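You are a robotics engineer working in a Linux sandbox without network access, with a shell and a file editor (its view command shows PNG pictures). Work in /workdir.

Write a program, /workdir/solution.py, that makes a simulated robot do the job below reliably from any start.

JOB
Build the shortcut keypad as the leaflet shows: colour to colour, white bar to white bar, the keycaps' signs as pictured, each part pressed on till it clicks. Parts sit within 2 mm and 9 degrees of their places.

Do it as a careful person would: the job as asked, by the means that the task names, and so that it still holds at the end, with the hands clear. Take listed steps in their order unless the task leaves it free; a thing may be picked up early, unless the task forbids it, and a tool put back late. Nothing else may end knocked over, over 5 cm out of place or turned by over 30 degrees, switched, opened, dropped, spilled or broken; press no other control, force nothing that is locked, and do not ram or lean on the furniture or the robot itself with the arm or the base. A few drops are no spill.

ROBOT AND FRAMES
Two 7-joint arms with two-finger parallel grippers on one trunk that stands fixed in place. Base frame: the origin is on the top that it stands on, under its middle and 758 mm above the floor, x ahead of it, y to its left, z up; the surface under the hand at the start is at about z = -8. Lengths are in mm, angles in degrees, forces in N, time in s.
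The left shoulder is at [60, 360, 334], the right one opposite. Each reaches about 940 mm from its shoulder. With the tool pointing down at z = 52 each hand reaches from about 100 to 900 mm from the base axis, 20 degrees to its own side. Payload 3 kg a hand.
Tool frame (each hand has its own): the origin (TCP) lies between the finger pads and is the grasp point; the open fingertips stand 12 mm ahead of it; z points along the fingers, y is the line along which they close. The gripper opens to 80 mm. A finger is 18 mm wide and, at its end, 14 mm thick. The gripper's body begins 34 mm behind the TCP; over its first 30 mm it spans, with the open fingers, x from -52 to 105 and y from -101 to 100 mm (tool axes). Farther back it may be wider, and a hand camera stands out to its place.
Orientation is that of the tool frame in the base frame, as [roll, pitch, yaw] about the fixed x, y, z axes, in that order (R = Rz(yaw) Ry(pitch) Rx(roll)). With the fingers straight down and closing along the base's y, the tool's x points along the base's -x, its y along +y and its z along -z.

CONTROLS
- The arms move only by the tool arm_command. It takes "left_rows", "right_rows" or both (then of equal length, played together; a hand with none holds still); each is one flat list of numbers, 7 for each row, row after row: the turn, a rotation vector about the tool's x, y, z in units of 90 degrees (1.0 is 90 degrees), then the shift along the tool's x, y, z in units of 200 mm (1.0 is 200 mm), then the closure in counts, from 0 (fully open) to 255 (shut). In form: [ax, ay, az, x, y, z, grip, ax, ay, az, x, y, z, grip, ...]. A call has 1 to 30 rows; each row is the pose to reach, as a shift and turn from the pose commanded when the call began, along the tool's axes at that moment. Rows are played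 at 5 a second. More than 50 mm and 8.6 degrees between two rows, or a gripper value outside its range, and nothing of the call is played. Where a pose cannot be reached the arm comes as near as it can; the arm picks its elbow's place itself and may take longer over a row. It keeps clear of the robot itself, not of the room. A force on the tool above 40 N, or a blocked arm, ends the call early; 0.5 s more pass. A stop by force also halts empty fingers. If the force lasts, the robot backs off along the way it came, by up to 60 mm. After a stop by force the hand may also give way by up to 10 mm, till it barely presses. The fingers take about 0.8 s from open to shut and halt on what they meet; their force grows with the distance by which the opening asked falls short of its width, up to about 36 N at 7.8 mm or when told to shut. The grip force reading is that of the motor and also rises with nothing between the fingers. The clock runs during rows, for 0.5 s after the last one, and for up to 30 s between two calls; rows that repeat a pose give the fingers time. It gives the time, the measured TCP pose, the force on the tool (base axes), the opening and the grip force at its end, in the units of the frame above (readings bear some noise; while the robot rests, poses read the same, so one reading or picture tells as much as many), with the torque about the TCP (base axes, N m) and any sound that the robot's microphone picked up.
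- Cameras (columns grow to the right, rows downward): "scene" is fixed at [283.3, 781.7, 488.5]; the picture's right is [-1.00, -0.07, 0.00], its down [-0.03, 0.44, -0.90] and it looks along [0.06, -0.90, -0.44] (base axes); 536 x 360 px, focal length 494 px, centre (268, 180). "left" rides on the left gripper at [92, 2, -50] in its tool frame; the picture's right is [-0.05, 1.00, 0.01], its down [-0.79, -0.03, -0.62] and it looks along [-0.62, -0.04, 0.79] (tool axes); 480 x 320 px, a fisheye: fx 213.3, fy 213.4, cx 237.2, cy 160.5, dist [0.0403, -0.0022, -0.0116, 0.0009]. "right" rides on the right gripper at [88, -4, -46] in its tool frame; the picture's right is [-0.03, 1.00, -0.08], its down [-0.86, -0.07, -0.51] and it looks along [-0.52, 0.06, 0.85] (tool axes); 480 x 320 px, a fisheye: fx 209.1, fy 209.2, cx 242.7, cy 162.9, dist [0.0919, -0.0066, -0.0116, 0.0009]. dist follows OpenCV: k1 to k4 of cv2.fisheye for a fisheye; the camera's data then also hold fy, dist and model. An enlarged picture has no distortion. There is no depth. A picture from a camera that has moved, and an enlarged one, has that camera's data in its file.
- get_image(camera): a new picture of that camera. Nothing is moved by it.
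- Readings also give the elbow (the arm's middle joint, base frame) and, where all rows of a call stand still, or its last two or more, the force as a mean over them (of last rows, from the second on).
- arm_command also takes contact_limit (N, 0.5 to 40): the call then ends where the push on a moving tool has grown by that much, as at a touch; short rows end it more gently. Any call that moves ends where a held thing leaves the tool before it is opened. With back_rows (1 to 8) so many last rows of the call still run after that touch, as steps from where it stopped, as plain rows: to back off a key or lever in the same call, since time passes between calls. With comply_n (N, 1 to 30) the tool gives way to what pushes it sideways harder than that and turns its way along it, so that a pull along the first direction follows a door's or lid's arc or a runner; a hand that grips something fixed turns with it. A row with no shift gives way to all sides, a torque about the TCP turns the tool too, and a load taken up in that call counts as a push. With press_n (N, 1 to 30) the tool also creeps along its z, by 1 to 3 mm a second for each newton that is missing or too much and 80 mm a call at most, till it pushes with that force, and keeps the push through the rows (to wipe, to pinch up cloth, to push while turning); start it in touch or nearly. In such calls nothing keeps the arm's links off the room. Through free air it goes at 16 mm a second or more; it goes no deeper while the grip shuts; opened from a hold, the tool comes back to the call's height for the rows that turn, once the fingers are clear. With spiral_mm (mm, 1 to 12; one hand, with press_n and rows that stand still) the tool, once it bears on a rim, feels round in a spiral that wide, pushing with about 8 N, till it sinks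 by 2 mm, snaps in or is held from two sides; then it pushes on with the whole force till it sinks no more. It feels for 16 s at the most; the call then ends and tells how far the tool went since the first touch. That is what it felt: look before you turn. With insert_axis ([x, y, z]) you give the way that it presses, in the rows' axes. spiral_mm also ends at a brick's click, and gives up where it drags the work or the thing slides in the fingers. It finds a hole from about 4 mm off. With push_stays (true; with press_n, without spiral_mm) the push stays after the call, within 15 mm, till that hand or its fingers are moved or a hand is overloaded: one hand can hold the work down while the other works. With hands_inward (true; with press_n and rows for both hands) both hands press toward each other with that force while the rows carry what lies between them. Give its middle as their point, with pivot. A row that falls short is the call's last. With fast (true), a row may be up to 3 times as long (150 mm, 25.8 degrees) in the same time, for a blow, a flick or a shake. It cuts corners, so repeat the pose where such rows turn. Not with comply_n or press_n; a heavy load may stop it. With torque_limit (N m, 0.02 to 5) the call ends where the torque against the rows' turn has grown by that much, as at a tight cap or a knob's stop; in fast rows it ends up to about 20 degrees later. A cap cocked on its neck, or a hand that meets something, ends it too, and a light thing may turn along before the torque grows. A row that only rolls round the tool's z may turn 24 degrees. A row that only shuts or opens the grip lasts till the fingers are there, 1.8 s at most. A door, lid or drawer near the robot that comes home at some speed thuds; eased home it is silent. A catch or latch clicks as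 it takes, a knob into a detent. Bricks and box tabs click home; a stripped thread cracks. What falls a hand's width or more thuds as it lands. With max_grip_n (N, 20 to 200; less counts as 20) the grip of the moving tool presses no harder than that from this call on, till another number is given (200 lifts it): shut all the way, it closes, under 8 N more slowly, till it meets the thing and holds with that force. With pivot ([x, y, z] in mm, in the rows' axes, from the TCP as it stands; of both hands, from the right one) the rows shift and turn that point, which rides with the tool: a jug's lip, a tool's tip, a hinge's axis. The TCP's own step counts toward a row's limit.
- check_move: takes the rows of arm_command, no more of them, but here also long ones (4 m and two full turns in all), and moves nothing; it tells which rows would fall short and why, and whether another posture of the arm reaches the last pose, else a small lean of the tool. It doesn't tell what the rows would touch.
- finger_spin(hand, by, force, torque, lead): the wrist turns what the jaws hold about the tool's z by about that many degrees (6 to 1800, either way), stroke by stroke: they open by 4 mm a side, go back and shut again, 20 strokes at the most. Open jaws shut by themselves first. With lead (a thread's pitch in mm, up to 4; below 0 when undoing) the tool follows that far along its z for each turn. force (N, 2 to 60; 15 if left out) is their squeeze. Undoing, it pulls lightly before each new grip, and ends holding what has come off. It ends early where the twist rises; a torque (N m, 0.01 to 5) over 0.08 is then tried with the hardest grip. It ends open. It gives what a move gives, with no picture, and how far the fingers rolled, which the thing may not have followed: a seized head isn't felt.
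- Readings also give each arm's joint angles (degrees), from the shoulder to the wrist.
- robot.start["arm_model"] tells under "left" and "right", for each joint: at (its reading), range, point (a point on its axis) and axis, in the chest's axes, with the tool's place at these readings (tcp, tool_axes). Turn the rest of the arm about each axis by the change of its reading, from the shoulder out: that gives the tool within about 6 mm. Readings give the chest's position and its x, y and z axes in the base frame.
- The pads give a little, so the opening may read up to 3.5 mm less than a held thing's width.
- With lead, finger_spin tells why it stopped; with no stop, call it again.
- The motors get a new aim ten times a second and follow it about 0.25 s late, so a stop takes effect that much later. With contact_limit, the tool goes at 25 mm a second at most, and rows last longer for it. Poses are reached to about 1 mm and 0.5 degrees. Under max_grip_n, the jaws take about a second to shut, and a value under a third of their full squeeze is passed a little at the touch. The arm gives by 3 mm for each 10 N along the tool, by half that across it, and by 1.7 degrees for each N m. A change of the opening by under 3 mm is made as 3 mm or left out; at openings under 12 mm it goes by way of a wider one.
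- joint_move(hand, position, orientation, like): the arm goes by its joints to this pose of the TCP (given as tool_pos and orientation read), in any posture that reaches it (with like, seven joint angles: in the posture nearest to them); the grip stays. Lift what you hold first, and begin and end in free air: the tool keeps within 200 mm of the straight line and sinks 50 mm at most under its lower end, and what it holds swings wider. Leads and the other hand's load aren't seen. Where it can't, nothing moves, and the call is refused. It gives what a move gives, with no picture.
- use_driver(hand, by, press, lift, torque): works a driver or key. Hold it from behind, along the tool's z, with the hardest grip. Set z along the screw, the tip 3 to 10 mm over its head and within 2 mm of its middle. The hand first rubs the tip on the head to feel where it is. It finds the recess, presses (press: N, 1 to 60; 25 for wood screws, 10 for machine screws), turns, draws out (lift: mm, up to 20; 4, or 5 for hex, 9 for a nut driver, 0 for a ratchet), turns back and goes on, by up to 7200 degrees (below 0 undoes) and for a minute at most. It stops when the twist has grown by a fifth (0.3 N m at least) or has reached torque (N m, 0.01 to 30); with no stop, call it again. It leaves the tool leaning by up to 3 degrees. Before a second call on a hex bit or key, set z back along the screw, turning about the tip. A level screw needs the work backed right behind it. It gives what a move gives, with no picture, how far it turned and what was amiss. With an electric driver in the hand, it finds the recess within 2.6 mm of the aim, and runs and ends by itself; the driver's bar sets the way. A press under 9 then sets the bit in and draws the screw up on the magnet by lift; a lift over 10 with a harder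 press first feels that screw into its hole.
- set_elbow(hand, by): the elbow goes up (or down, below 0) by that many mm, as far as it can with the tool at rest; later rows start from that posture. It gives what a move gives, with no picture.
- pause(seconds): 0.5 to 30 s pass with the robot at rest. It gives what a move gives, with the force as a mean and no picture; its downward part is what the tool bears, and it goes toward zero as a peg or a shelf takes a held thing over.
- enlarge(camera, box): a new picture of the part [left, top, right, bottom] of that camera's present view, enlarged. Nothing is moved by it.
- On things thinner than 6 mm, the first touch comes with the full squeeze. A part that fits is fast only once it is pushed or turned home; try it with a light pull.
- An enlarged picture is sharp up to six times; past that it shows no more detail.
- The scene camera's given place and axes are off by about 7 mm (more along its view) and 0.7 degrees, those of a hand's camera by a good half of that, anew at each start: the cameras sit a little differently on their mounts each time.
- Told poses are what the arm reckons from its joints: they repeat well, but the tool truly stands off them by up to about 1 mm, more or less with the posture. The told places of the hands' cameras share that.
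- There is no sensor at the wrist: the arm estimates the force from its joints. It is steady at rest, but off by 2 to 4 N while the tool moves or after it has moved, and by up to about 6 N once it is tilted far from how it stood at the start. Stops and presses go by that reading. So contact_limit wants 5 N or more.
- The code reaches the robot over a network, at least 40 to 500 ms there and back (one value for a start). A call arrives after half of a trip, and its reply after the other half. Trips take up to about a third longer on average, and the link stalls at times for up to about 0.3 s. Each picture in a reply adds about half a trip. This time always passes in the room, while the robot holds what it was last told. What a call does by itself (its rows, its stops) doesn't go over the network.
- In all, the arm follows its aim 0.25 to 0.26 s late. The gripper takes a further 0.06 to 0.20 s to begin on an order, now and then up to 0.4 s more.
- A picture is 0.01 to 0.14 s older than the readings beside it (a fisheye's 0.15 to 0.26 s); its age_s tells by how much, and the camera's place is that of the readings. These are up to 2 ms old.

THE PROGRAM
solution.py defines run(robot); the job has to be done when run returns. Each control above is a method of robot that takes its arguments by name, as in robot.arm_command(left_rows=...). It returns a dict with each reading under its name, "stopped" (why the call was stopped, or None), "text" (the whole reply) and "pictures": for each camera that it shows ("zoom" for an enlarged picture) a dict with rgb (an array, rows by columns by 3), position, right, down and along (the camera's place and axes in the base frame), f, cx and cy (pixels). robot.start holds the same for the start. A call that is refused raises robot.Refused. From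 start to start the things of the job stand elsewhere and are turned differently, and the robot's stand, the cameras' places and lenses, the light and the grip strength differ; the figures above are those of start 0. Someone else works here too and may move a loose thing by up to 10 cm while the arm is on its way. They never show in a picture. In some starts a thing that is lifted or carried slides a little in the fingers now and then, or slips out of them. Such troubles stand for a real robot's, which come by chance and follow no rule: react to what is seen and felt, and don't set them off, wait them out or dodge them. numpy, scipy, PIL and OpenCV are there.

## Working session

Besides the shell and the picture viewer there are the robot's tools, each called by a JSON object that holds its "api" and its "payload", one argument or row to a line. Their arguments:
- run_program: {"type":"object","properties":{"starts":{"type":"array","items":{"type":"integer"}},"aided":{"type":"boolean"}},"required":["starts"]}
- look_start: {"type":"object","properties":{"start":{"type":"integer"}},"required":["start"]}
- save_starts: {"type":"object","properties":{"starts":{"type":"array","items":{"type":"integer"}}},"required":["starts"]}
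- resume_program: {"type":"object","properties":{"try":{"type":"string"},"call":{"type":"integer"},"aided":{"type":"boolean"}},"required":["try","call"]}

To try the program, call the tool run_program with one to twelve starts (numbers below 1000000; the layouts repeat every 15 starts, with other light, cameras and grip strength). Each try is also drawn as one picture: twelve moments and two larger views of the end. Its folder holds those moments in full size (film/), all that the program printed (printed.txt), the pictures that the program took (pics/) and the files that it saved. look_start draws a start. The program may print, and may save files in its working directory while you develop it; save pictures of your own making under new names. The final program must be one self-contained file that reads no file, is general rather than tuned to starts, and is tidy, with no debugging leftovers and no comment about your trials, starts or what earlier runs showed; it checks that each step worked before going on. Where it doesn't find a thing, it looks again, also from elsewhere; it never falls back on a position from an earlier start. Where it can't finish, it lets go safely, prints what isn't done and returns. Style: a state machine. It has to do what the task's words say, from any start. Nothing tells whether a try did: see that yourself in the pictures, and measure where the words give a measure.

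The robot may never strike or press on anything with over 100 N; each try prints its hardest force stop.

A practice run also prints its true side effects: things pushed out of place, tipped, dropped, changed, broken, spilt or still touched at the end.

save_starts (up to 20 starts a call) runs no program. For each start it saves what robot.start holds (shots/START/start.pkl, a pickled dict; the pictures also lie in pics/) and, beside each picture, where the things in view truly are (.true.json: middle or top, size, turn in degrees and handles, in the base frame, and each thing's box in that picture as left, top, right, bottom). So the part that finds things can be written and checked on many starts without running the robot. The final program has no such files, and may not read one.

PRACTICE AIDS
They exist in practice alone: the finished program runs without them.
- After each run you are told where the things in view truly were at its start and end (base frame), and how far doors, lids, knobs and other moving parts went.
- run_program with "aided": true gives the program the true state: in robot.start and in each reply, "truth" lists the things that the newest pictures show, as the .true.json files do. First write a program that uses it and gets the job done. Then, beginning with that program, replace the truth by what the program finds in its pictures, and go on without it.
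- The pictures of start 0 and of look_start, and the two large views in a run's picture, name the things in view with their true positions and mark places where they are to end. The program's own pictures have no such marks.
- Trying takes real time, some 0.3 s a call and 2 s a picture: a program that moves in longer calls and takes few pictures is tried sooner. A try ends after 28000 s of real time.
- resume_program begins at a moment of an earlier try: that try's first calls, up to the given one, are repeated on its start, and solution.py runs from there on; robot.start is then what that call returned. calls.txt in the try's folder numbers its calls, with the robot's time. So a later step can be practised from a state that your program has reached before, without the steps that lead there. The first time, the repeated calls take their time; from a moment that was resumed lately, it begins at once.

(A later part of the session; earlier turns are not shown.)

{"api": "run_program", "payload": {
  "starts": [12],
  "aided": true
}}

```text
start 12: the program ran to its end; ended at 7 s after 8 calls; force stops 0; side effects: none; picture: runs/003_start12/film.png
truly, at the start (base frame, mm): keypad case middle [259.0, 300.0, 15.0], turned 136.0 degrees; red key switch middle [187.0, 59.0, 29.0], turned 83.0 degrees; red keycap middle [197.0, -62.0, 27.0], turned -114.0 degrees; green key switch middle [290.0, 138.0, 29.0], turned -69.0 degrees; green keycap middle [267.0, 15.0, 27.0], turned 8.0 degrees; yellow key switch middle [194.0, 122.0, 29.0], turned -11.0 degrees; yellow keycap middle [309.0, 32.0, 27.0], turned 46.0 degrees; blue key switch middle [294.0, 100.0, 29.0], turned 0.0 degrees; blue keycap middle [302.0, 69.0, 27.0], turned 99.0 degrees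; orange key switch middle [245.0, 101.0, 29.0], turned 115.0 degrees; orange keycap middle [248.0, 60.0, 27.0], turned 162.0 degrees; purple key switch middle [204.0, -2.0, 29.0], turned -126.0 degrees; purple keycap middle [238.0, 134.0, 27.0], turned 139.0 degrees; volume knob middle [186.0, 92.0, 30.0], turned -166.0 degrees; volume knob middle [267.0, -42.0, 30.0], turned 1.0 degrees; display middle [321.0, -32.0, 29.0], turned 78.0 degrees
truly, at the end (base frame, mm): keypad case middle [259.0, 300.0, 15.0], turned 136.0 degrees; red key switch middle [187.0, 59.0, 29.0], turned 83.0 degrees; red keycap middle [197.0, -62.0, 27.0], turned -114.0 degrees; green key switch middle [290.0, 138.0, 29.0], turned -69.0 degrees; green keycap middle [267.0, 15.0, 27.0], turned 8.0 degrees; yellow key switch middle [194.0, 122.0, 29.0], turned -11.0 degrees; yellow keycap middle [309.0, 32.0, 27.0], turned 46.0 degrees; blue key switch middle [294.0, 100.0, 29.0], turned 0.0 degrees; blue keycap middle [302.0, 69.0, 27.0], turned 99.0 degrees; orange key switch middle [245.0, 101.0, 29.0], turned 115.0 degrees; orange keycap middle [248.0, 60.0, 27.0], turned 162.0 degrees; purple key switch middle [204.0, -2.0, 29.0], turned -126.0 degrees; purple keycap middle [238.0, 134.0, 27.0], turned 139.0 degrees; volume knob middle [186.0, 92.0, 30.0], turned -166.0 degrees; volume knob middle [267.0, -42.0, 30.0], turned 1.0 degrees; display middle [321.0, -32.0, 29.0], turned 78.0 degrees
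e': [15.0, 15.0, 15.0], 'yaw': 0.0, 'tilt': 0, 'foot_top_z': [22.0, 37.0]}, {'name': 'blue keycap', 'centre': [302.0, 69.0, 27.0], 'size': [17.0, 17.0, 11.0], 'yaw': 99.0, 'tilt': 0, 'foot_top_z': [22.0, 33.0]}, {'name': 'orange key switch', 'centre': [245.0, 101.0, 29.0], 'size': [15.0, 15.0, 15.0], 'yaw': 115.0, 'tilt': 0, 'foot_top_z': [22.0, 37.0]}, {'name': 'orange keycap', 'centre': [248.0, 60.0, 27.0], 'size': [17.0, 17.0, 11.0], 'yaw': 162.0, 'tilt': 0, 'foot_top_z': [22.0, 33.0]}, {'name': 'purple key switch', 'centre': [204.0, -2.0, 29.0], 'size': [15.0, 15.0, 15.0], 'yaw': -126.0, 'tilt': 0, 'foot_top_z': [22.0, 37.0]}, {'name': 'purple keycap', 'centre': [238.0, 134.0, 27.0], 'size': [17.0, 17.0, 11.0], 'yaw': 139.0, 'tilt': 0, 'foot_top_z': [22.0, 33.0]}, {'name': 'volume knob', 'centre': [186.0, 92.0, 30.0], 'size': [20.0, 20.0, 16.0], 'yaw': -166.0, 'tilt': 0, 'foot_top_z': [22.0, 37.0]}, {'name': 'volume knob', 'centre': [267.0, -42.0, 30.0], 'size': [20.0, 20.0, 16.0], 'yaw': 1.0, 'tilt': 0, 'foot_top_z': [22.0, 37.0]}, {'name': 'display', 'centre': [321.0, -32.0, 29.0], 'size': [41.0, 19.0, 15.0], 'yaw': 78.0, 'tilt': 0, 'foot_top_z': [22.0, 36.0]}], 'pictures': {}}
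taken dict_keys(['stopped', 'text', 'taken', 'truth', 'pictures'])
clock: 7.1
left_tool_pos: [471.9, 478.0, 285.6]
left_orientation: [180.0, -0.1, -180.0]
left_wrist_force: [0.4, 0.8, -0.1]
left_mean force: [0.31, 0.79, -0.16]
left_wrist_torque: [-0.13, -0.04, -0.04]
left_finger_gap: 79.9
left_gripper_force: 0.1
left_joint angles: [-16.7, -17.2, 0.7, 144.6, 0.3, 52.7, -16.1]
left_elbow: [46.0, 355.0, 659.8]
right_tool_pos: [326.3, 77.7, 231.2]
right_orientation: [180.0, 0.0, -180.0]
right_wrist_force: [1.3, -0.5, 0.8]
right_mean force: [1.29, -0.51, 0.89]
right_wrist_torque: [0.04, 0.03, -0.04]
right_finger_gap: 79.9
right_gripper_force: 0.0
right_joint angles: [45.8, 1.8, 12.9, 132.6, -0.5, 45.7, 59.1]
right_elbow: [110.0, -282.0, 647.0]
chest position: [-0.1, -0.0, 334.0]
chest axes: [[1.0, 0.0, 0.0], [0.0, 1.0, 0.0], [0.0, 0.0, 1.0]] dict_keys(['stopped', 'text', 'clock', 'left_tool_pos', 'left_orientation', 'left_wrist_force', 'left_mean force', 'left_wrist_torque', 'left_finger_gap', 'left_gripper_force', 'left_joint angles', 'left_elbow', 'right_tool_pos', 'right_orientation', 'right_wrist_force', 'right_mean force', 'right_wrist_torque', 'right_finger_gap', 'right_gripper_force', 'right_joint angles', 'right_elbow', 'chest position', 'chest axes', 'truth', 'pictures'])
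```

```bash
cd /workdir && ls -R runs/003_start12; cut -c1-900 runs/003_start12/printed.txt | head -50; cat runs/003_start12/calls.txt
```

```text
runs/003_start12:
calls.txt
film
film.png
pics
printed.txt
solution.py

runs/003_start12/film:
00_0s.png
01_0s.png
02_0s.png
03_5s.png
04_5s.png
05_5s.png
06_5s.png
07_5s.png
08_5s.png
09_7s.png
10_7s.png
11_7s.png

runs/003_start12/pics:
000_left.json
000_left.png
000_right.json
000_right.png
000_scene.json
000_scene.png
001_zoom.json
001_zoom.png
002_zoom.json
002_zoom.png
003_zoom.json
003_zoom.png
005_zoom.json
005_zoom.png
008_right.json
008_right.png
['Refused', '__class__', '__copy__', '__deepcopy__', '__delattr__', '__dict__', '__dir__', '__doc__', '__eq__', '__firstlineno__', '__format__', '__ge__', '__getattr__', '__getattribute__', '__getstate__', '__gt__', '__hash__', '__init__', '__init_subclass__', '__le__', '__lt__', '__module__', '__ne__', '__new__', '__reduce__', '__reduce_ex__', '__repr__', '__setattr__', '__sizeof__', '__static_attributes__', '__str__', '__subclasshook__', '__weakref__', '_answer', '_n', 'start']
2.33 times; it has an f, cx and cy of its own
{'position': array([ 44.3, 128.5, 950.8]), 'right': array([ 0.113 , -0.9936,  0.    ]), 'down': array([-0.972 , -0.1105, -0.2076]), 'along': array([ 0.2062,  0.0235, -0.9782]), 'f': 1133.2, 'cx': 298.3, 'cy': 419.5, 'age_s': 0.094, 'rgb': (360, 536, 3)}
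3.79 times; it has an f, cx and cy of its own
{'position': array([ 44.3, 128.5, 950.8]), 'right': array([ 0.113 , -0.9936,  0.    ]), 'down': array([-0.972 , -0.1105, -0.2076]), 'along': array([ 0.2062,  0.0235, -0.9782]), 'f': 1842.7, 'cx': 563.6, 'cy': 265.3, 'age_s': 0.073, 'rgb': (360, 536, 3)}
3.79 times; it has an f, cx and cy of its own
{'position': array([ 44.3, 128.5, 950.8]), 'right': array([ 0.113 , -0.9936,  0.    ]), 'down': array([-0.972 , -0.1105, -0.2076]), 'along': array([ 0.2062,  0.0235, -0.9782]), 'f': 1842.7, 'cx': 70.9, 'cy': 189.5, 'age_s': 0.096, 'rgb': (360, 536, 3)}
dict_keys(['stopped', 'text', 'clock', 'left_tool_pos', 'left_orientation', 'left_wrist_force', 'left_wrist_torque', 'left_finger_gap', 'left_gripper_force', 'left_joint angles', 'left_elbow', 'right_tool_pos', 'right_orientation', 'right_wrist_force', 'right_wrist_torque', 'right_finger_gap', 'right_gripper_force', 'right_joint angles', 'right_elbow', "right joints allow a turn about the tool's z of", 'chest position', 'chest axes', 'truth', 'pictures']) dict_keys([])
clock: 4.1
left_tool_pos: [471.9, 477.9, 285.6]
left_orientation: [180.0, -0.1, -180.0]
left_wrist_force: [0.4, 0.9, 0.0]
left_wrist_torque: [-0.14, -0.04, -0.05]
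left_finger_gap: 79.9
left_gripper_force: 0.1
left_joint angles: [-16.7, -17.2, 0.7, 144.6, 0.3, 52.7, -16.1]
left_elbow: [46.0, 355.0, 659.8]
right_tool_pos: [326.0, 77.7, 230.9]
right_orientation: [180.0, 0.0, -180.0]
right_wrist_force: [1.1, -0.6, 1.0]
right_wrist_torque: [0.05, 0.03, -0.04]
right_finger_gap: 79.9
right_gripper_force: 0.1
right_joint angles: [45.8, 1.8, 12.9, 132.6, -0.6, 45.6, 59.1]
right_elbow: [110.0, -282.0, 647.0]
right joints allow a turn about the tool's z of: [60.0, -260.0]
chest position: [-0.2, -0.0, 334.0]
chest axes: [[1.0, 0.0, 0.0], [0.0, 1.0, 0.0], [0.0, 0.0, 1.0]]
1.62 times; it has an f, cx and cy of its own
{'position': array([242.1,  75.3, 278.2]), 'right': array([-0.0213,  0.9955, -0.0918]), 'down': array([0.7735, 0.0746, 0.6293]), 'along': array([ 0.6334, -0.0576, -0.7717]), 'f': 357.0, 'cx': 232.6, 'cy': 322.1, 'age_s': 0.231, 'rgb': (480, 480, 3)}
{'stopped': None, 'text': 'right hand would fall short: row 1 (row 1: the arm would meet the other arm; short by 578.0 mm and 0.0 degrees; no clear posture reaches the last pose from here)', 'right hand would fall short': 'row 1 (row 1: the arm would meet the other arm; short by 578.0 mm and 0.0 degrees; no clear posture reaches the last pose from here)', 'truth': [{'name': 'keypad case', 'centre': [259.0, 300.0, 15.0], 'size': [145.0, 120.0, 32.0], 'yaw': 136.0, 'tilt': 0, 'foot_top_z': [-1.0, 31.0]}, {'name': 'red key switch', 'centre': [187.0, 59.0, 29.0], 'size': [15.0, 15.0, 15.0], 'yaw': 83.0, 'tilt': 0, 'foot_top_z': [22.0, 37.0]}, {'name': 'red keycap', 'centre': [197.0, -62.0, 27.0], 'size': [17.0, 17.0, 11.0], 'yaw': -114.0, 'tilt': 0, 'foot_top_z': [22.0, 33.0]}, {'name': 'green key switch', 'centre': [290.0, 138.0, 29.0], 'size': [15.0, 15.0, 15.0], 'yaw': -69.0, 'tilt': 0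, '
taken dict_keys(['stopped', 'text', 'taken', 'truth', 'pictures'])
clock: 7.1
left_tool_pos: [471.9, 478.0, 285.6]
left_orientation: [180.0, -0.1, -180.0]
left_wrist_force: [0.4, 0.8, -0.1]
left_mean force: [0.31, 0.79, -0.16]
left_wrist_torque: [-0.13, -0.04, -0.04]
left_finger_gap: 79.9
left_gripper_force: 0.1
left_joint angles: [-16.7, -17.2, 0.7, 144.6, 0.3, 52.7, -16.1]
left_elbow: [46.0, 355.0, 659.8]
right_tool_pos: [326.3, 77.7, 231.2]
right_orientation: [180.0, 0.0, -180.0]
right_wrist_force: [1.3, -0.5, 0.8]
right_mean force: [1.29, -0.51, 0.89]
right_wrist_torque: [0.04, 0.03, -0.04]
right_finger_gap: 79.9
right_gripper_force: 0.0
right_joint angles: [45.8, 1.8, 12.9, 132.6, -0.5, 45.7, 59.1]
1 0.2 s enlarge
2 0.8 s enlarge
3 1.4 s enlarge
4 4.1 s arm_command
5 4.5 s enlarge
6 5.1 s check_move
7 5.5 s get_image
8 7.1 s pause
```

```bash
cd /workdir && cat > mont.py <<'E'
import sys,cv2,numpy as np,os
def mont(ims,cols,out,names=None,scale=1):
    ims=[cv2.resize(i,None,fx=scale,fy=scale,interpolation=cv2.INTER_CUBIC if scale>1 else cv2.INTER_AREA) if scale!=1 else i.copy() for i in ims]
    h=max(i.shape[0] for i in ims); w=max(i.shape[1] for i in ims)
    rows=(len(ims)+cols-1)//cols
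    M=np.zeros((rows*h,cols*w,3),np.uint8)
    for k,i in enumerate(ims):
        if i.ndim==2: i=cv2.cvtColor(i,cv2.COLOR_GRAY2BGR)
        i=np.ascontiguousarray(i)
        if names: cv2.putText(i,str(names[k]),(3,13),0,0.45,(0,255,255),1)
        M[k//cols*h:k//cols*h+i.shape[0],k%cols*w:k%cols*w+i.shape[1]]=i
    cv2.imwrite(out,M)
if __name__=='__main__':
    out,cols,scale=sys.argv[1],int(sys.argv[2]),float(sys.argv[3]); fs=sys.argv[4:]
    mont([cv2.imread(f) for f in fs],cols,out,[os.path.basename(f)[:-4] for f in fs],scale)
E
python mont.py v/a.png 3 1 runs/003_start12/pics/00[1-8]*.png
```

```text
(no output)
```

View /workdir/v/a.png

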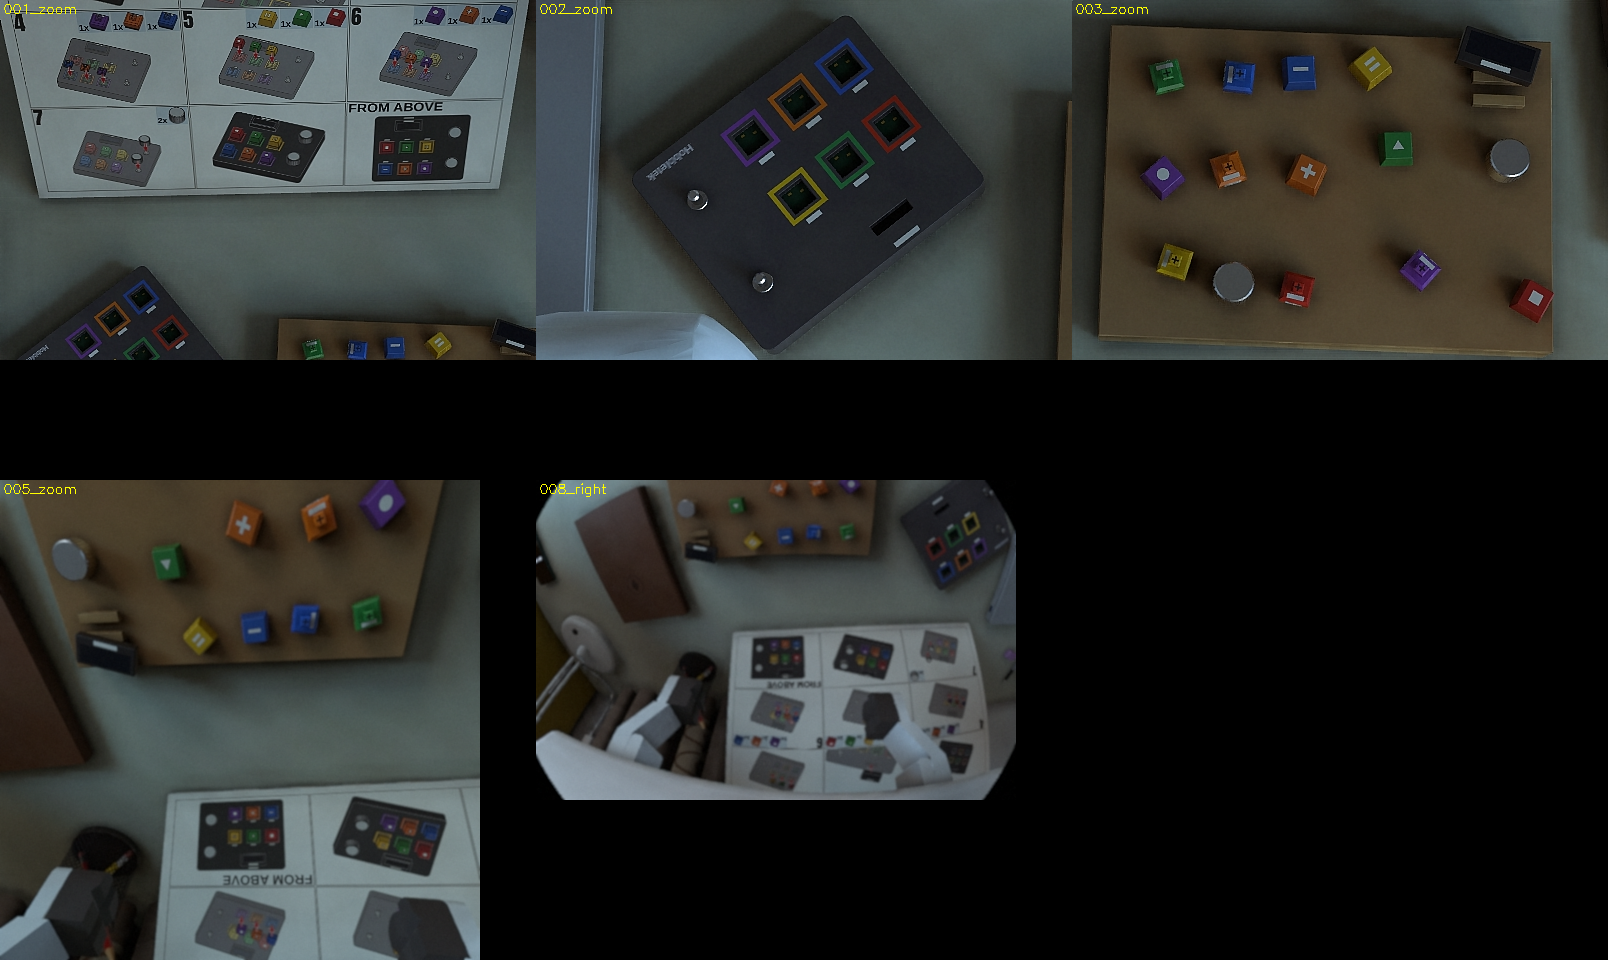

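```bash
cd /workdir && cat > lib0.py <<'E'
import numpy as np, pickle, cv2
from scipy.spatial.transform import Rotation as Rot
def pose(r,h):
    return np.array(r[h+'_tool_pos'],float), Rot.from_euler('xyz',r[h+'_orientation'],degrees=True).as_matrix()
def down(yaw,tilt=0):
    return (Rot.from_euler('z',yaw,degrees=True)*Rot.from_euler('y',tilt,degrees=True)).as_matrix()@np.diag([-1.,1,-1])
class Arm:
    def __init__(s,robot,h):
        s.robot=robot; s.h=h; s.r=robot.start; s.grip=0
        if h+'_tool_pos' not in s.r: s.r=robot.pause(seconds=0.5)
    def move(s,p,R=None,step=45,**kw):
        p0,R0=pose(s.r,s.h)
        if R is None: R=R0
        d=R0.T@(np.array(p,float)-p0); rv=Rot.from_matrix(R0.T@R).as_rotvec(degrees=True)
        n=int(max(1,np.ceil(np.linalg.norm(d)/step),np.ceil(np.linalg.norm(rv)/8)))
        rows=[]
        for k in range(1,n+1): rows+=[*(rv*k/n/90),*(d*k/n/200),s.grip]
        s.r=s.robot.arm_command(**{s.h+'_rows':[float(x) for x in rows]},**kw)
        return s.r
E
cat lib0.py > solution.py; cat >> solution.py <<'E'
def run(robot):
    a=Arm(robot,'right')
    a.move([400,77,330])
    a.move([370,130,260],down(0,-22))
    robot.get_image(camera='right')
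    for y in (40,100,160):
        for x in (110,195,280):
            robot.enlarge(camera='right',box=[x,y,x+100,y+75])
E
```

```text
(no output)
```

{"api": "run_program", "payload": {
  "starts": [12]
}}

```text
start 12: the program ran to its end; ended at 10 s after 12 calls; force stops 0; side effects: none; picture: runs/004_start12/film.png
truly, at the start (base frame, mm): keypad case middle [259.0, 300.0, 15.0], turned 136.0 degrees; red key switch middle [187.0, 59.0, 29.0], turned 83.0 degrees; red keycap middle [197.0, -62.0, 27.0], turned -114.0 degrees; green key switch middle [290.0, 138.0, 29.0], turned -69.0 degrees; green keycap middle [267.0, 15.0, 27.0], turned 8.0 degrees; yellow key switch middle [194.0, 122.0, 29.0], turned -11.0 degrees; yellow keycap middle [309.0, 32.0, 27.0], turned 46.0 degrees; blue key switch middle [294.0, 100.0, 29.0], turned 0.0 degrees; blue keycap middle [302.0, 69.0, 27.0], turned 99.0 degrees; orange key switch middle [245.0, 101.0, 29.0], turned 115.0 degrees; orange keycap middle [248.0, 60.0, 27.0], turned 162.0 degrees; purple key switch middle [204.0, -2.0, 29.0], turned -126.0 degrees; purple keycap middle [238.0, 134.0, 27.0], turned 139.0 degrees; volume knob middle [186.0, 92.0, 30.0], turned -166.0 degrees; volume knob middle [267.0, -42.0, 30.0], turned 1.0 degrees; display middle [321.0, -32.0, 29.0], turned 78.0 degrees
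truly, at the end (base frame, mm): keypad case middle [259.0, 300.0, 15.0], turned 136.0 degrees; red key switch middle [187.0, 59.0, 29.0], turned 83.0 degrees; red keycap middle [197.0, -62.0, 27.0], turned -114.0 degrees; green key switch middle [290.0, 138.0, 29.0], turned -69.0 degrees; green keycap middle [267.0, 15.0, 27.0], turned 8.0 degrees; yellow key switch middle [194.0, 122.0, 29.0], turned -11.0 degrees; yellow keycap middle [309.0, 32.0, 27.0], turned 46.0 degrees; blue key switch middle [294.0, 100.0, 29.0], turned 0.0 degrees; blue keycap middle [302.0, 69.0, 27.0], turned 99.0 degrees; orange key switch middle [245.0, 101.0, 29.0], turned 115.0 degrees; orange keycap middle [248.0, 60.0, 27.0], turned 162.0 degrees; purple key switch middle [204.0, -2.0, 29.0], turned -126.0 degrees; purple keycap middle [238.0, 134.0, 27.0], turned 139.0 degrees; volume knob middle [186.0, 92.0, 30.0], turned -166.0 degrees; volume knob middle [267.0, -42.0, 30.0], turned 1.0 degrees; display middle [321.0, -32.0, 29.0], turned 78.0 degrees
```

```bash
cd /workdir && python - <<'E'
import cv2,glob
from mont import mont
fs=sorted(glob.glob('runs/004_start12/pics/*zoom.png'))[::-1]
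mont([cv2.convertScaleAbs(cv2.imread(f)[::-1,::-1],alpha=1.6) for f in fs],3,'v/a.png')
E
ls runs/004_start12/pics
```

```text
000_left.json
000_left.png
000_right.json
000_right.png
000_scene.json
000_scene.png
003_right.json
003_right.png
004_zoom.json
004_zoom.png
005_zoom.json
005_zoom.png
006_zoom.json
006_zoom.png
008_zoom.json
008_zoom.png
009_zoom.json
009_zoom.png
010_zoom.json
010_zoom.png
011_zoom.json
011_zoom.png
012_zoom.json
012_zoom.png
013_zoom.json
013_zoom.png
```

View /workdir/v/a.png

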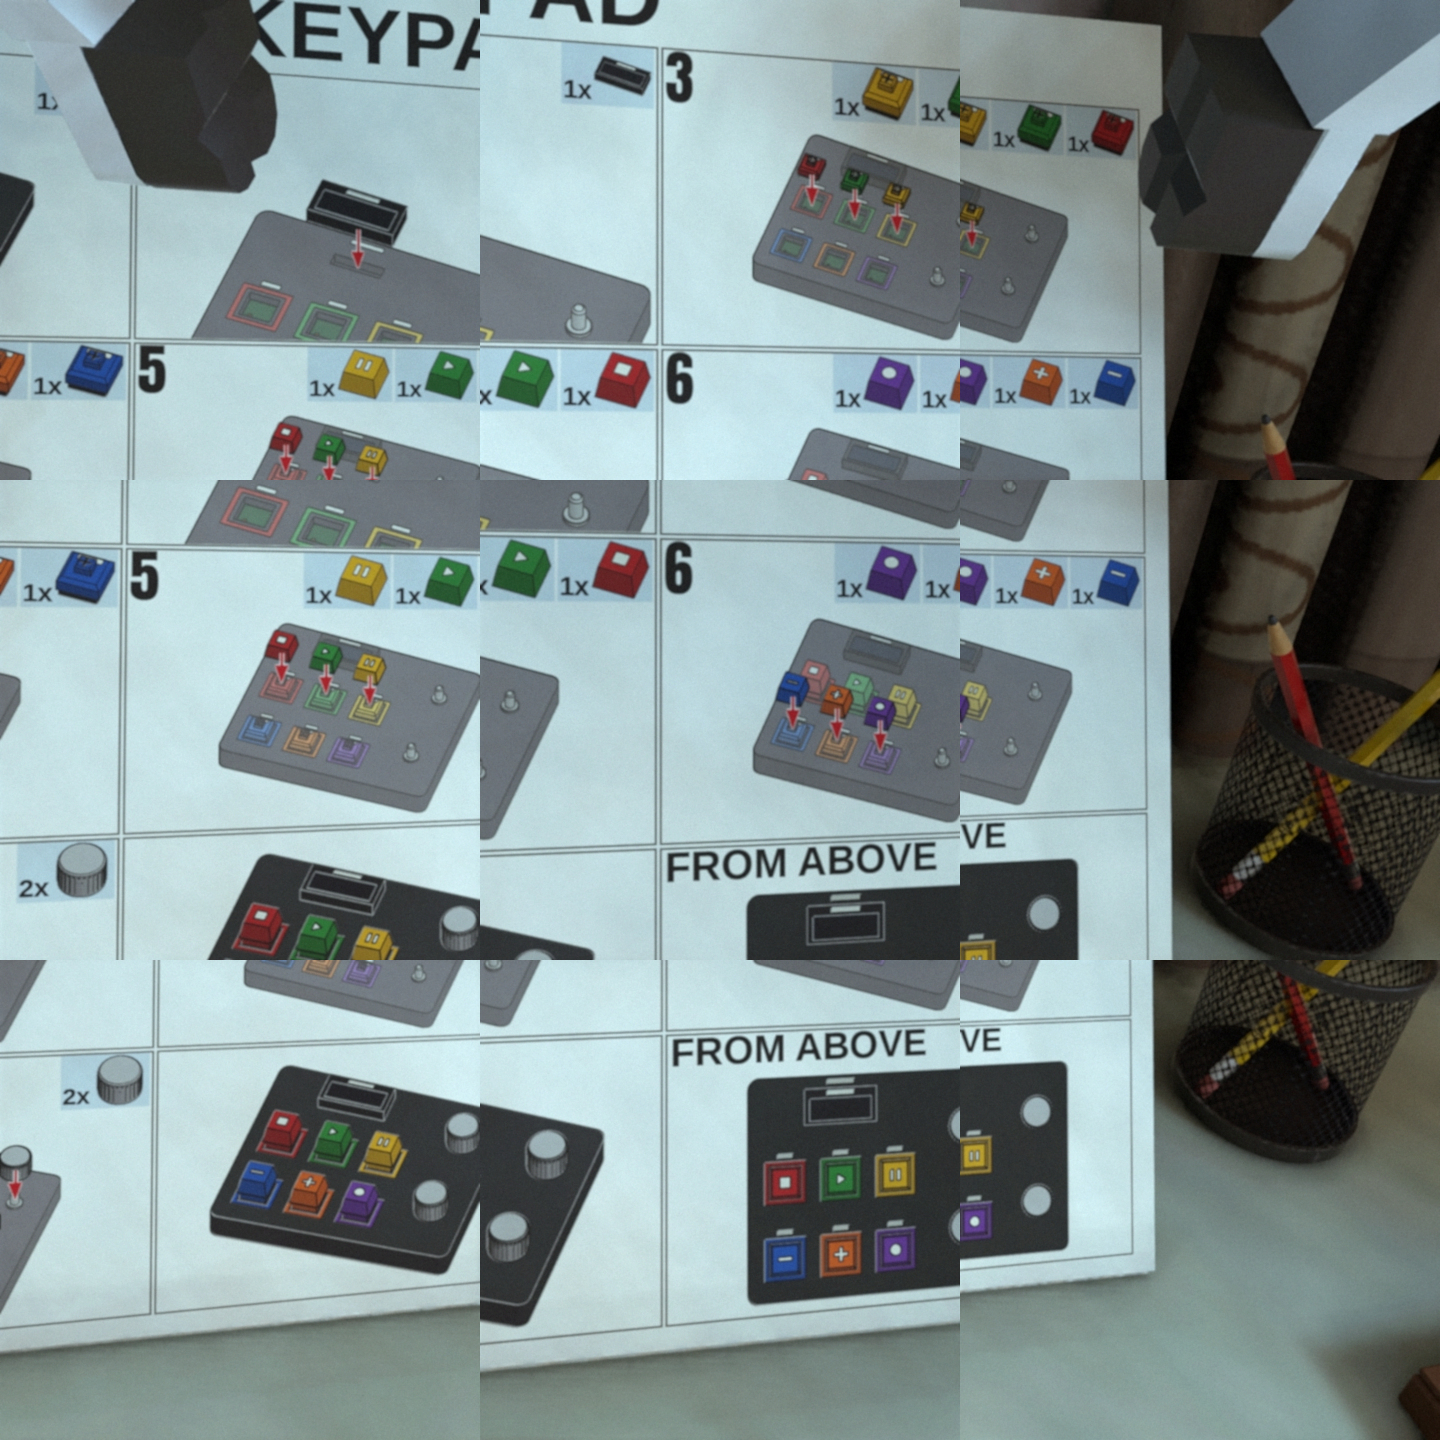

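{"api": "save_starts", "payload": {
  "starts": [15,16,17,18,19,20,21,22,23,24,25,26,27,28,29,38,53,1000,5001,99999]
}}

```text
shots/15: start.pkl, pics/000_scene.true.json, pics/000_right.true.json, pics/000_left.true.json
shots/16: start.pkl, pics/000_scene.true.json, pics/000_right.true.json, pics/000_left.true.json
shots/17: start.pkl, pics/000_scene.true.json, pics/000_right.true.json, pics/000_left.true.json
shots/18: start.pkl, pics/000_scene.true.json, pics/000_right.true.json, pics/000_left.true.json
shots/19: start.pkl, pics/000_scene.true.json, pics/000_right.true.json, pics/000_left.true.json
shots/20: start.pkl, pics/000_scene.true.json, pics/000_right.true.json, pics/000_left.true.json
shots/21: start.pkl, pics/000_scene.true.json, pics/000_right.true.json, pics/000_left.true.json
shots/22: start.pkl, pics/000_scene.true.json, pics/000_right.true.json, pics/000_left.true.json
shots/23: start.pkl, pics/000_scene.true.json, pics/000_right.true.json, pics/000_left.true.json
shots/24: start.pkl, pics/000_scene.true.json, pics/000_right.true.json, pics/000_left.true.json
shots/25: start.pkl, pics/000_scene.true.json, pics/000_right.true.json, pics/000_left.true.json
shots/26: start.pkl, pics/000_scene.true.json, pics/000_right.true.json, pics/000_left.true.json
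shots/27: start.pkl, pics/000_scene.true.json, pics/000_right.true.json, pics/000_left.true.json
shots/28: start.pkl, pics/000_scene.true.json, pics/000_right.true.json, pics/000_left.true.json
shots/29: start.pkl, pics/000_scene.true.json, pics/000_right.true.json, pics/000_left.true.json
shots/38: start.pkl, pics/000_scene.true.json, pics/000_right.true.json, pics/000_left.true.json
shots/53: start.pkl, pics/000_scene.true.json, pics/000_right.true.json, pics/000_left.true.json
shots/1000: start.pkl, pics/000_scene.true.json, pics/000_right.true.json, pics/000_left.true.json
shots/5001: start.pkl, pics/000_scene.true.json, pics/000_right.true.json, pics/000_left.true.json
shots/99999: start.pkl, pics/000_scene.true.json, pics/000_right.true.json, pics/000_left.true.json
```

```bash
cd /workdir && cat > tab.py <<'E'
import json,pickle,numpy as np
for i in [0,15,1,16,3,18,8,23,38,53,9,24,99999,10,25,1000,6,21,5001]:
    T={}
    for c in ('scene','left','right'):
        for t in json.load(open(f'shots/{i}/pics/000_{c}.true.json'))['things']:
            if 'tilt' not in t: continue
            T[t['name']]=t
    d=pickle.load(open(f'shots/{i}/start.pkl','rb'))
    print(i,len(T),[(T[n]['centre'],T[n]['yaw'],T[n]['size'][0]) for n in ('keypad case','display','red keycap','desk lamp','keypad leaflet') if n in T],d['left_tool_pos'],d['right_tool_pos'],d['pictures']['scene']['position'])
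E
python tab.py; python mont.py v/a.png 3 1 shots/{9,24,99999}/pics/000_scene.png shots/{9,3,1}/pics/000_right.png shots/{16,18,23}/pics/000_scene.png
```

```text
0 15 [([241.0, 143.0, 8.0], -107.0, 147.0), ([242.0, -206.0, 22.0], 84.0, 41.0), ([281.0, -14.0, 21.0], -119.0, 18.0)] [573.3, 152.2, 338.5] [439.6, -346.8, 272.8] [283.3 781.7 488.5]
15 15 [([241.0, 143.0, 8.0], -107.0, 147.0), ([242.0, -206.0, 22.0], 84.0, 41.0), ([281.0, -14.0, 21.0], -119.0, 18.0)] [613.5, 151.0, 251.3] [440.1, -346.0, 243.3] [-446.5 -464.5  486.4]
1 15 [([321.0, -156.0, 6.0], 20.0, 144.0), ([432.0, -472.0, 21.0], 107.0, 40.0), ([396.0, -362.0, 19.0], -97.0, 17.0)] [601.2, -42.1, 271.2] [423.5, -461.8, 342.1] [   36.8 -1035.8   313.1]
16 15 [([321.0, -156.0, 6.0], 20.0, 144.0), ([432.0, -472.0, 21.0], 107.0, 40.0), ([396.0, -362.0, 19.0], -97.0, 17.0)] [619.2, -32.8, 264.7] [394.5, -543.6, 235.2] [   59.  -1050.6   415. ]
3 15 [([260.0, -185.0, 9.0], 100.0, 146.0), ([447.0, -469.0, 23.0], 100.0, 41.0), ([418.0, -397.0, 22.0], -143.0, 18.0)] [480.1, -68.9, 235.9] [332.2, -465.1, 304.0] [-183.7  274.5  314.2]
18 15 [([260.0, -185.0, 9.0], 100.0, 146.0), ([447.0, -469.0, 23.0], 100.0, 41.0), ([418.0, -397.0, 22.0], -143.0, 18.0)] [567.4, -103.3, 253.5] [428.2, -499.0, 344.0] [  135.2 -1019.9   439.3]
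8 12 [([333.0, 96.0, 8.0], 19.0, 141.0), ([305.0, -244.0, 23.0], 76.0, 40.0), ([315.0, -116.0, 21.0], -61.0, 17.0), ([379.0, -533.0, 221.0], -143.0, 170.0), ([524.0, -60.0, 133.0], -102.0, 442.0)] [647.5, 18.7, 325.7] [482.6, -481.8, 288.8] [-95.4  -1.2 883.9]
23 15 [([333.0, 96.0, 8.0], 19.0, 141.0), ([305.0, -244.0, 23.0], 76.0, 40.0), ([315.0, -116.0, 21.0], -61.0, 17.0)] [485.5, -0.5, 299.5] [274.0, -305.1, 344.4] [205.7 655.7 449.5]
38 15 [([333.0, 96.0, 8.0], 19.0, 141.0), ([305.0, -244.0, 23.0], 76.0, 40.0), ([315.0, -116.0, 21.0], -61.0, 17.0)] [557.7, 47.1, 336.6] [425.7, -356.4, 306.9] [-14.7 110.9 916.5]
53 15 [([333.0, 96.0, 8.0], 19.0, 141.0), ([305.0, -244.0, 23.0], 76.0, 40.0), ([315.0, -116.0, 21.0], -61.0, 17.0)] [556.9, 53.3, 255.7] [506.2, -442.3, 293.6] [212.7 751.9 346.6]
9 15 [([212.0, 258.0, 7.0], -162.0, 148.0), ([293.0, -63.0, 22.0], 92.0, 42.0), ([292.0, -15.0, 20.0], 76.0, 18.0)] [463.6, 410.2, 342.3] [484.9, -0.7, 316.1] [-95.9 268.6 933.8]
24 15 [([212.0, 258.0, 7.0], -162.0, 148.0), ([293.0, -63.0, 22.0], 92.0, 42.0), ([292.0, -15.0, 20.0], 76.0, 18.0)] [380.9, 400.3, 259.7] [567.0, -40.0, 338.8] [ 38.6 101.4 994.2]
99999 15 [([212.0, 258.0, 7.0], -162.0, 148.0), ([293.0, -63.0, 22.0], 92.0, 42.0), ([292.0, -15.0, 20.0], 76.0, 18.0)] [480.9, 469.0, 266.9] [484.7, -25.4, 238.8] [ 29.5 284.5 988.6]
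10 15 [([248.0, 107.0, 10.0], -1.0, 143.0), ([307.0, -189.0, 24.0], 79.0, 40.0), ([206.0, -82.0, 23.0], -54.0, 17.0)] [572.3, 174.9, 342.2] [580.5, -277.4, 325.3] [  50.3 -694.2  666.1]
25 15 [([248.0, 107.0, 10.0], -1.0, 143.0), ([307.0, -189.0, 24.0], 79.0, 40.0), ([206.0, -82.0, 23.0], -54.0, 17.0)] [571.0, 167.1, 342.2] [410.6, -258.8, 325.2] [-99.2   2.2 881.1]
1000 15 [([248.0, 107.0, 10.0], -1.0, 143.0), ([307.0, -189.0, 24.0], 79.0, 40.0), ([206.0, -82.0, 23.0], -54.0, 17.0)] [584.8, 156.8, 331.6] [342.7, -224.9, 262.3] [ 62.3 121.3 940.2]
6 15 [([278.0, 112.0, 10.0], -169.0, 140.0), ([319.0, -252.0, 24.0], 104.0, 39.0), ([289.0, -127.0, 22.0], 156.0, 17.0)] [556.3, 62.9, 296.0] [553.6, -422.1, 325.0] [ 83.3 741.9 315. ]
21 15 [([278.0, 112.0, 10.0], -169.0, 140.0), ([319.0, -252.0, 24.0], 104.0, 39.0), ([289.0, -127.0, 22.0], 156.0, 17.0)] [583.0, 44.3, 271.0] [296.0, -284.7, 319.6] [ 61.  138.9 935.4]
5001 15 [([278.0, 112.0, 10.0], -169.0, 140.0), ([319.0, -252.0, 24.0], 104.0, 39.0), ([289.0, -127.0, 22.0], 156.0, 17.0)] [668.9, 66.6, 238.6] [327.9, -246.6, 298.9] [ 13.3  91.1 959.9]
```

View /workdir/v/a.png

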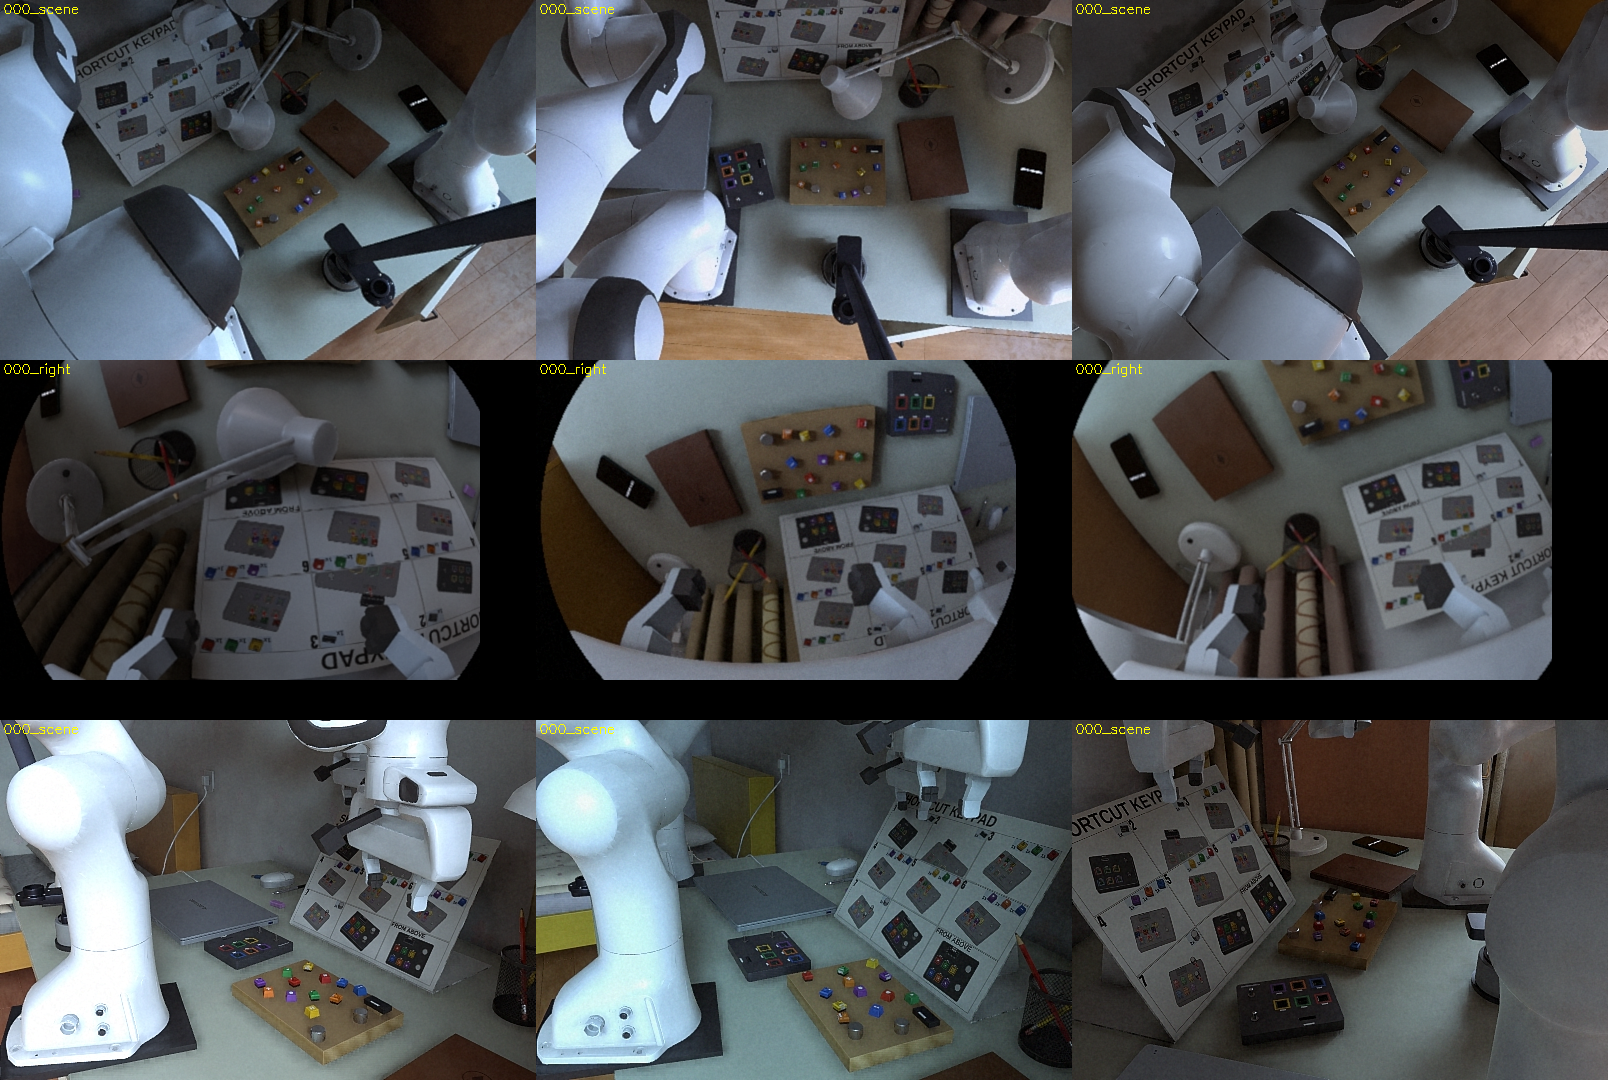

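```bash
cd /workdir && cat >> lib0.py <<'E'
def camframe(pic):
    R=np.array([pic['right'],pic['down'],pic['along']],float).T
    u,_,v=np.linalg.svd(R); return np.array(pic['position'],float),u@v
class Eye:
    def __init__(s,robot,arm):
        s.robot=robot; s.arm=arm
        pic=robot.start['pictures'].get(arm.h) or robot.get_image(camera=arm.h)['pictures'][arm.h]
        s.pic=pic; p,R=pose(arm.r,arm.h); c,C=camframe(pic)
        s.t=R.T@(c-p); s.R=R.T@C
    def px(s,P):
        p,R=pose(s.arm.r,s.arm.h); q=(np.atleast_2d(P)-(p+R@s.t))@(R@s.R)
        r=np.hypot(q[:,0],q[:,1]); th=np.arctan2(r,q[:,2]); k=s.pic['dist']
        td=th*(1+k[0]*th**2+k[1]*th**4+k[2]*th**6+k[3]*th**8)
        return np.c_[s.pic['f']*td*q[:,0]/r+s.pic['cx'],s.pic['fy']*td*q[:,1]/r+s.pic['cy']]
    def zoom(s,P,rad):
        U=s.px(np.array(P,float)+rad*np.r_[np.eye(3),-np.eye(3)])
        lo=np.clip(U.min(0),0,[479,319]); hi=np.clip(U.max(0),1,[480,320])
        r=s.robot.enlarge(camera=s.arm.h,box=[int(lo[0]),int(lo[1]),int(hi[0]),int(hi[1])])
        z=r['pictures']['zoom']; print('zoom',lo.round(),hi.round(),r['text'],z['f'],z['cx'],z['cy'],z['along'])
        return z
def truth(r):
    T={}
    for t in r['truth']:
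        n=t['name']
        if n in T: n+='2'
        T[n]=t
    return T
E
cat lib0.py > solution.py; cat >> solution.py <<'E'
def run(robot):
    T=truth(robot.start)
    a=Arm(robot,'left'); e=Eye(robot,a)
    a.move([420,157,300]); a.move([330,126,200])
    a.move([330,126,90]); robot.get_image(camera='left'); e.zoom([325,126,20],80); e.zoom([310,110,20],30);e.zoom([370,110,20],20);e.zoom([300,165,20],25)
    for n in ('red key switch','yellow key switch','green keycap','volume knob','display'):
        c=np.array(T[n]['centre']); print(T[n])
        a.move(c+[40,0,70],down(0,20)); e.zoom(c,20)
        a.move(c+[0,0,28],down(0,0)); e.zoom(c,20)
        a.move(c+[0,0,60])
    a.grip=255; a.move(c+[0,0,60]); e.zoom(c+[0,0,60],25)
    a.grip=200; a.move(c+[0,0,60]); e.zoom(c+[0,0,60],25); print(a.r['text'])
E
```

```text
(no output)
```

{"api": "run_program", "payload": {
  "starts": [13],
  "aided": true
}}

```text
start 13: the program ran to its end; ended at 32 s after 37 calls; force stops 0; side effects: none; picture: runs/006_start13/film.png
truly, at the start (base frame, mm): keypad case middle [325.0, 126.0, 10.0], turned 5.0 degrees; red key switch middle [324.0, -64.0, 25.0], turned 121.0 degrees; red keycap middle [263.0, -1.0, 23.0], turned 163.0 degrees; green key switch middle [211.0, -117.0, 25.0], turned -33.0 degrees; green keycap middle [274.0, -81.0, 23.0], turned 42.0 degrees; yellow key switch middle [334.0, -14.0, 25.0], turned 24.0 degrees; yellow keycap middle [261.0, -42.0, 23.0], turned 167.0 degrees; blue key switch middle [216.0, -63.0, 25.0], turned -107.0 degrees; blue keycap middle [223.0, -20.0, 23.0], turned -133.0 degrees; orange key switch middle [313.0, -105.0, 25.0], turned 43.0 degrees; orange keycap middle [266.0, -116.0,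 23.0], turned 68.0 degrees; purple key switch middle [209.0, 18.0, 25.0], turned 178.0 degrees; purple keycap middle [331.0, 21.0, 23.0], turned 21.0 degrees; volume knob middle [210.0, -153.0, 25.0], turned -170.0 degrees; volume knob middle [279.0, -160.0, 25.0], turned -137.0 degrees; display middle [340.0, -146.0, 25.0], turned 92.0 degrees
truly, at the end (base frame, mm): keypad case middle [325.0, 126.0, 10.0], turned 5.0 degrees; red key switch middle [324.0, -64.0, 25.0], turned 121.0 degrees; red keycap middle [263.0, -1.0, 23.0], turned 163.0 degrees; green key switch middle [211.0, -117.0, 25.0], turned -33.0 degrees; green keycap middle [274.0, -81.0, 23.0], turned 42.0 degrees; yellow key switch middle [334.0, -14.0, 25.0], turned 24.0 degrees; yellow keycap middle [261.0, -42.0, 23.0], turned 167.0 degrees; blue key switch middle [216.0, -63.0, 25.0], turned -107.0 degrees; blue keycap middle [223.0, -20.0, 23.0], turned -133.0 degrees; orange key switch middle [313.0, -105.0, 25.0], turned 43.0 degrees; orange keycap middle [266.0, -116.0, 23.0], turned 68.0 degrees; purple key switch middle [209.0, 18.0, 25.0], turned 178.0 degrees; purple keycap middle [331.0, 21.0, 23.0], turned 21.0 degrees; volume knob middle [210.0, -153.0, 25.0], turned -170.0 degrees; display middle [340.0, -146.0, 25.0], turned 92.0 degrees; keypad parts board middle [265.0, -74.0, 9.0], turned -89.0 degrees
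': [15.0, 15.0, 15.0], 'yaw': 24.0, 'tilt': 0, 'foot_top_z': [18.0, 33.0]}
zoom [196.  98.] [259. 161.] 7.29 times; it has an f, cx and cy of its own 1688.9 244.2 476.0 [ 0.2746 -0.0082 -0.9616]
zoom [194. 177.] [276. 243.] 5.58 times; it has an f, cx and cy of its own 1292.9 201.8 -42.3 [ 0.5863  0.0043 -0.8101]
{'name': 'green keycap', 'centre': [274.0, -81.0, 23.0], 'size': [18.0, 18.0, 11.0], 'yaw': 42.0, 'tilt': 0, 'foot_top_z': [18.0, 29.0]}
zoom [196.  98.] [260. 162.] 7.31 times; it has an f, cx and cy of its own 1692.4 236.9 476.4 [ 0.2783 -0.0074 -0.9605]
zoom [194. 174.] [276. 241.] 5.53 times; it has an f, cx and cy of its own 1281.0 199.2 -25.3 [ 0.5833 -0.0022 -0.8123]
{'name': 'volume knob', 'centre': [210.0, -153.0, 25.0], 'size': [21.0, 21.0, 16.0], 'yaw': -170.0, 'tilt': 0, 'foot_top_z': [18.0, 33.0]}
zoom [198.  99.] [261. 162.] 7.31 times; it has an f, cx and cy of its own 1692.4 229.1 476.4 [ 2.713e-01 -9.000e-04 -9.625e-01]
zoom [194. 178.] [276. 245.] 5.58 times; it has an f, cx and cy of its own 1292.9 201.8 -51.2 [ 0.5902 -0.0023 -0.8073]
{'name': 'display', 'centre': [340.0, -146.0, 25.0], 'size': [41.0, 20.0, 15.0], 'yaw': 92.0, 'tilt': 0, 'foot_top_z': [18.0, 32.0]}
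zoom [199. 123.] [263. 184.] 7.52 times; it has an f, cx and cy of its own 1741.9 217.8 305.1 [ 3.084e-01 -4.000e-04 -9.512e-01]
zoom [195. 175.] [277. 241.] 5.60 times; it has an f, cx and cy of its own 1297.0 195.7 -31.2 [ 0.5844 -0.0072 -0.8114]
zoom [179. 212.] [303. 319.] 3.24 times; it has an f, cx and cy of its own 750.8 189.4 -150.8 [ 0.5842 -0.0076 -0.8116]
zoom [177. 214.] [300. 320.] 3.29 times; it has an f, cx and cy of its own 762.5 196.7 -161.9 [ 0.5842 -0.0073 -0.8115]
clock: 32.0
left_tool_pos: [339.2, -145.2, 85.1]
left_orientation: [-179.9, -0.1, 179.8]
left_wrist_force: [0.4, -1.0, 0.4]
left_wrist_torque: [0.08, 0.04, -0.03]
left_finger_gap: 16.9
left_gripper_force: 0.2
left_joint angles: [53.1, 27.7, 7.7, 121.1, -6.4, 31.6, 65.2]
left_elbow: [183.0, 178.1, 576.1]
right_tool_pos: [501.2, -249.6, 287.8]
right_orientation: [-180.0, 0.0, 179.9]
right_wrist_force: [-0.8, -0.4, -0.3]
right_wrist_torque: [0.09, 0.07, -0.31]
right_finger_gap: 79.9
right_gripper_force: 0.0
right_joint angles: [7.6, -12.8, 6.4, 139.8, 1.8, 52.9, 12.8]
right_elbow: [68.9, -350.1, 660.1]
left joints allow a turn about the tool's z of: [310.0, -90.0]
chest position: [-0.1, 0.0, 334.2]
chest axes: [[1.0, 0.0, 0.0], [0.0, 1.0, 0.0], [0.0, 0.0, 1.0]]
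head pan, tilt: [10.3, 61.0]
```

```bash
cd /workdir && d=$(ls -d runs/* | tail -1); python - $d <<'E'
import cv2,glob,sys
from mont import mont
fs=sorted(glob.glob(sys.argv[1]+'/pics/*zoom.png'))
ims=[cv2.convertScaleAbs(cv2.imread(f)[::-1,::-1],alpha=1.6) for f in fs]
mont(ims[:4]+ims[-2:],3,'v/a.png');mont(ims[4:-2],4,'v/b.png')
E
```

```text
(no output)
```

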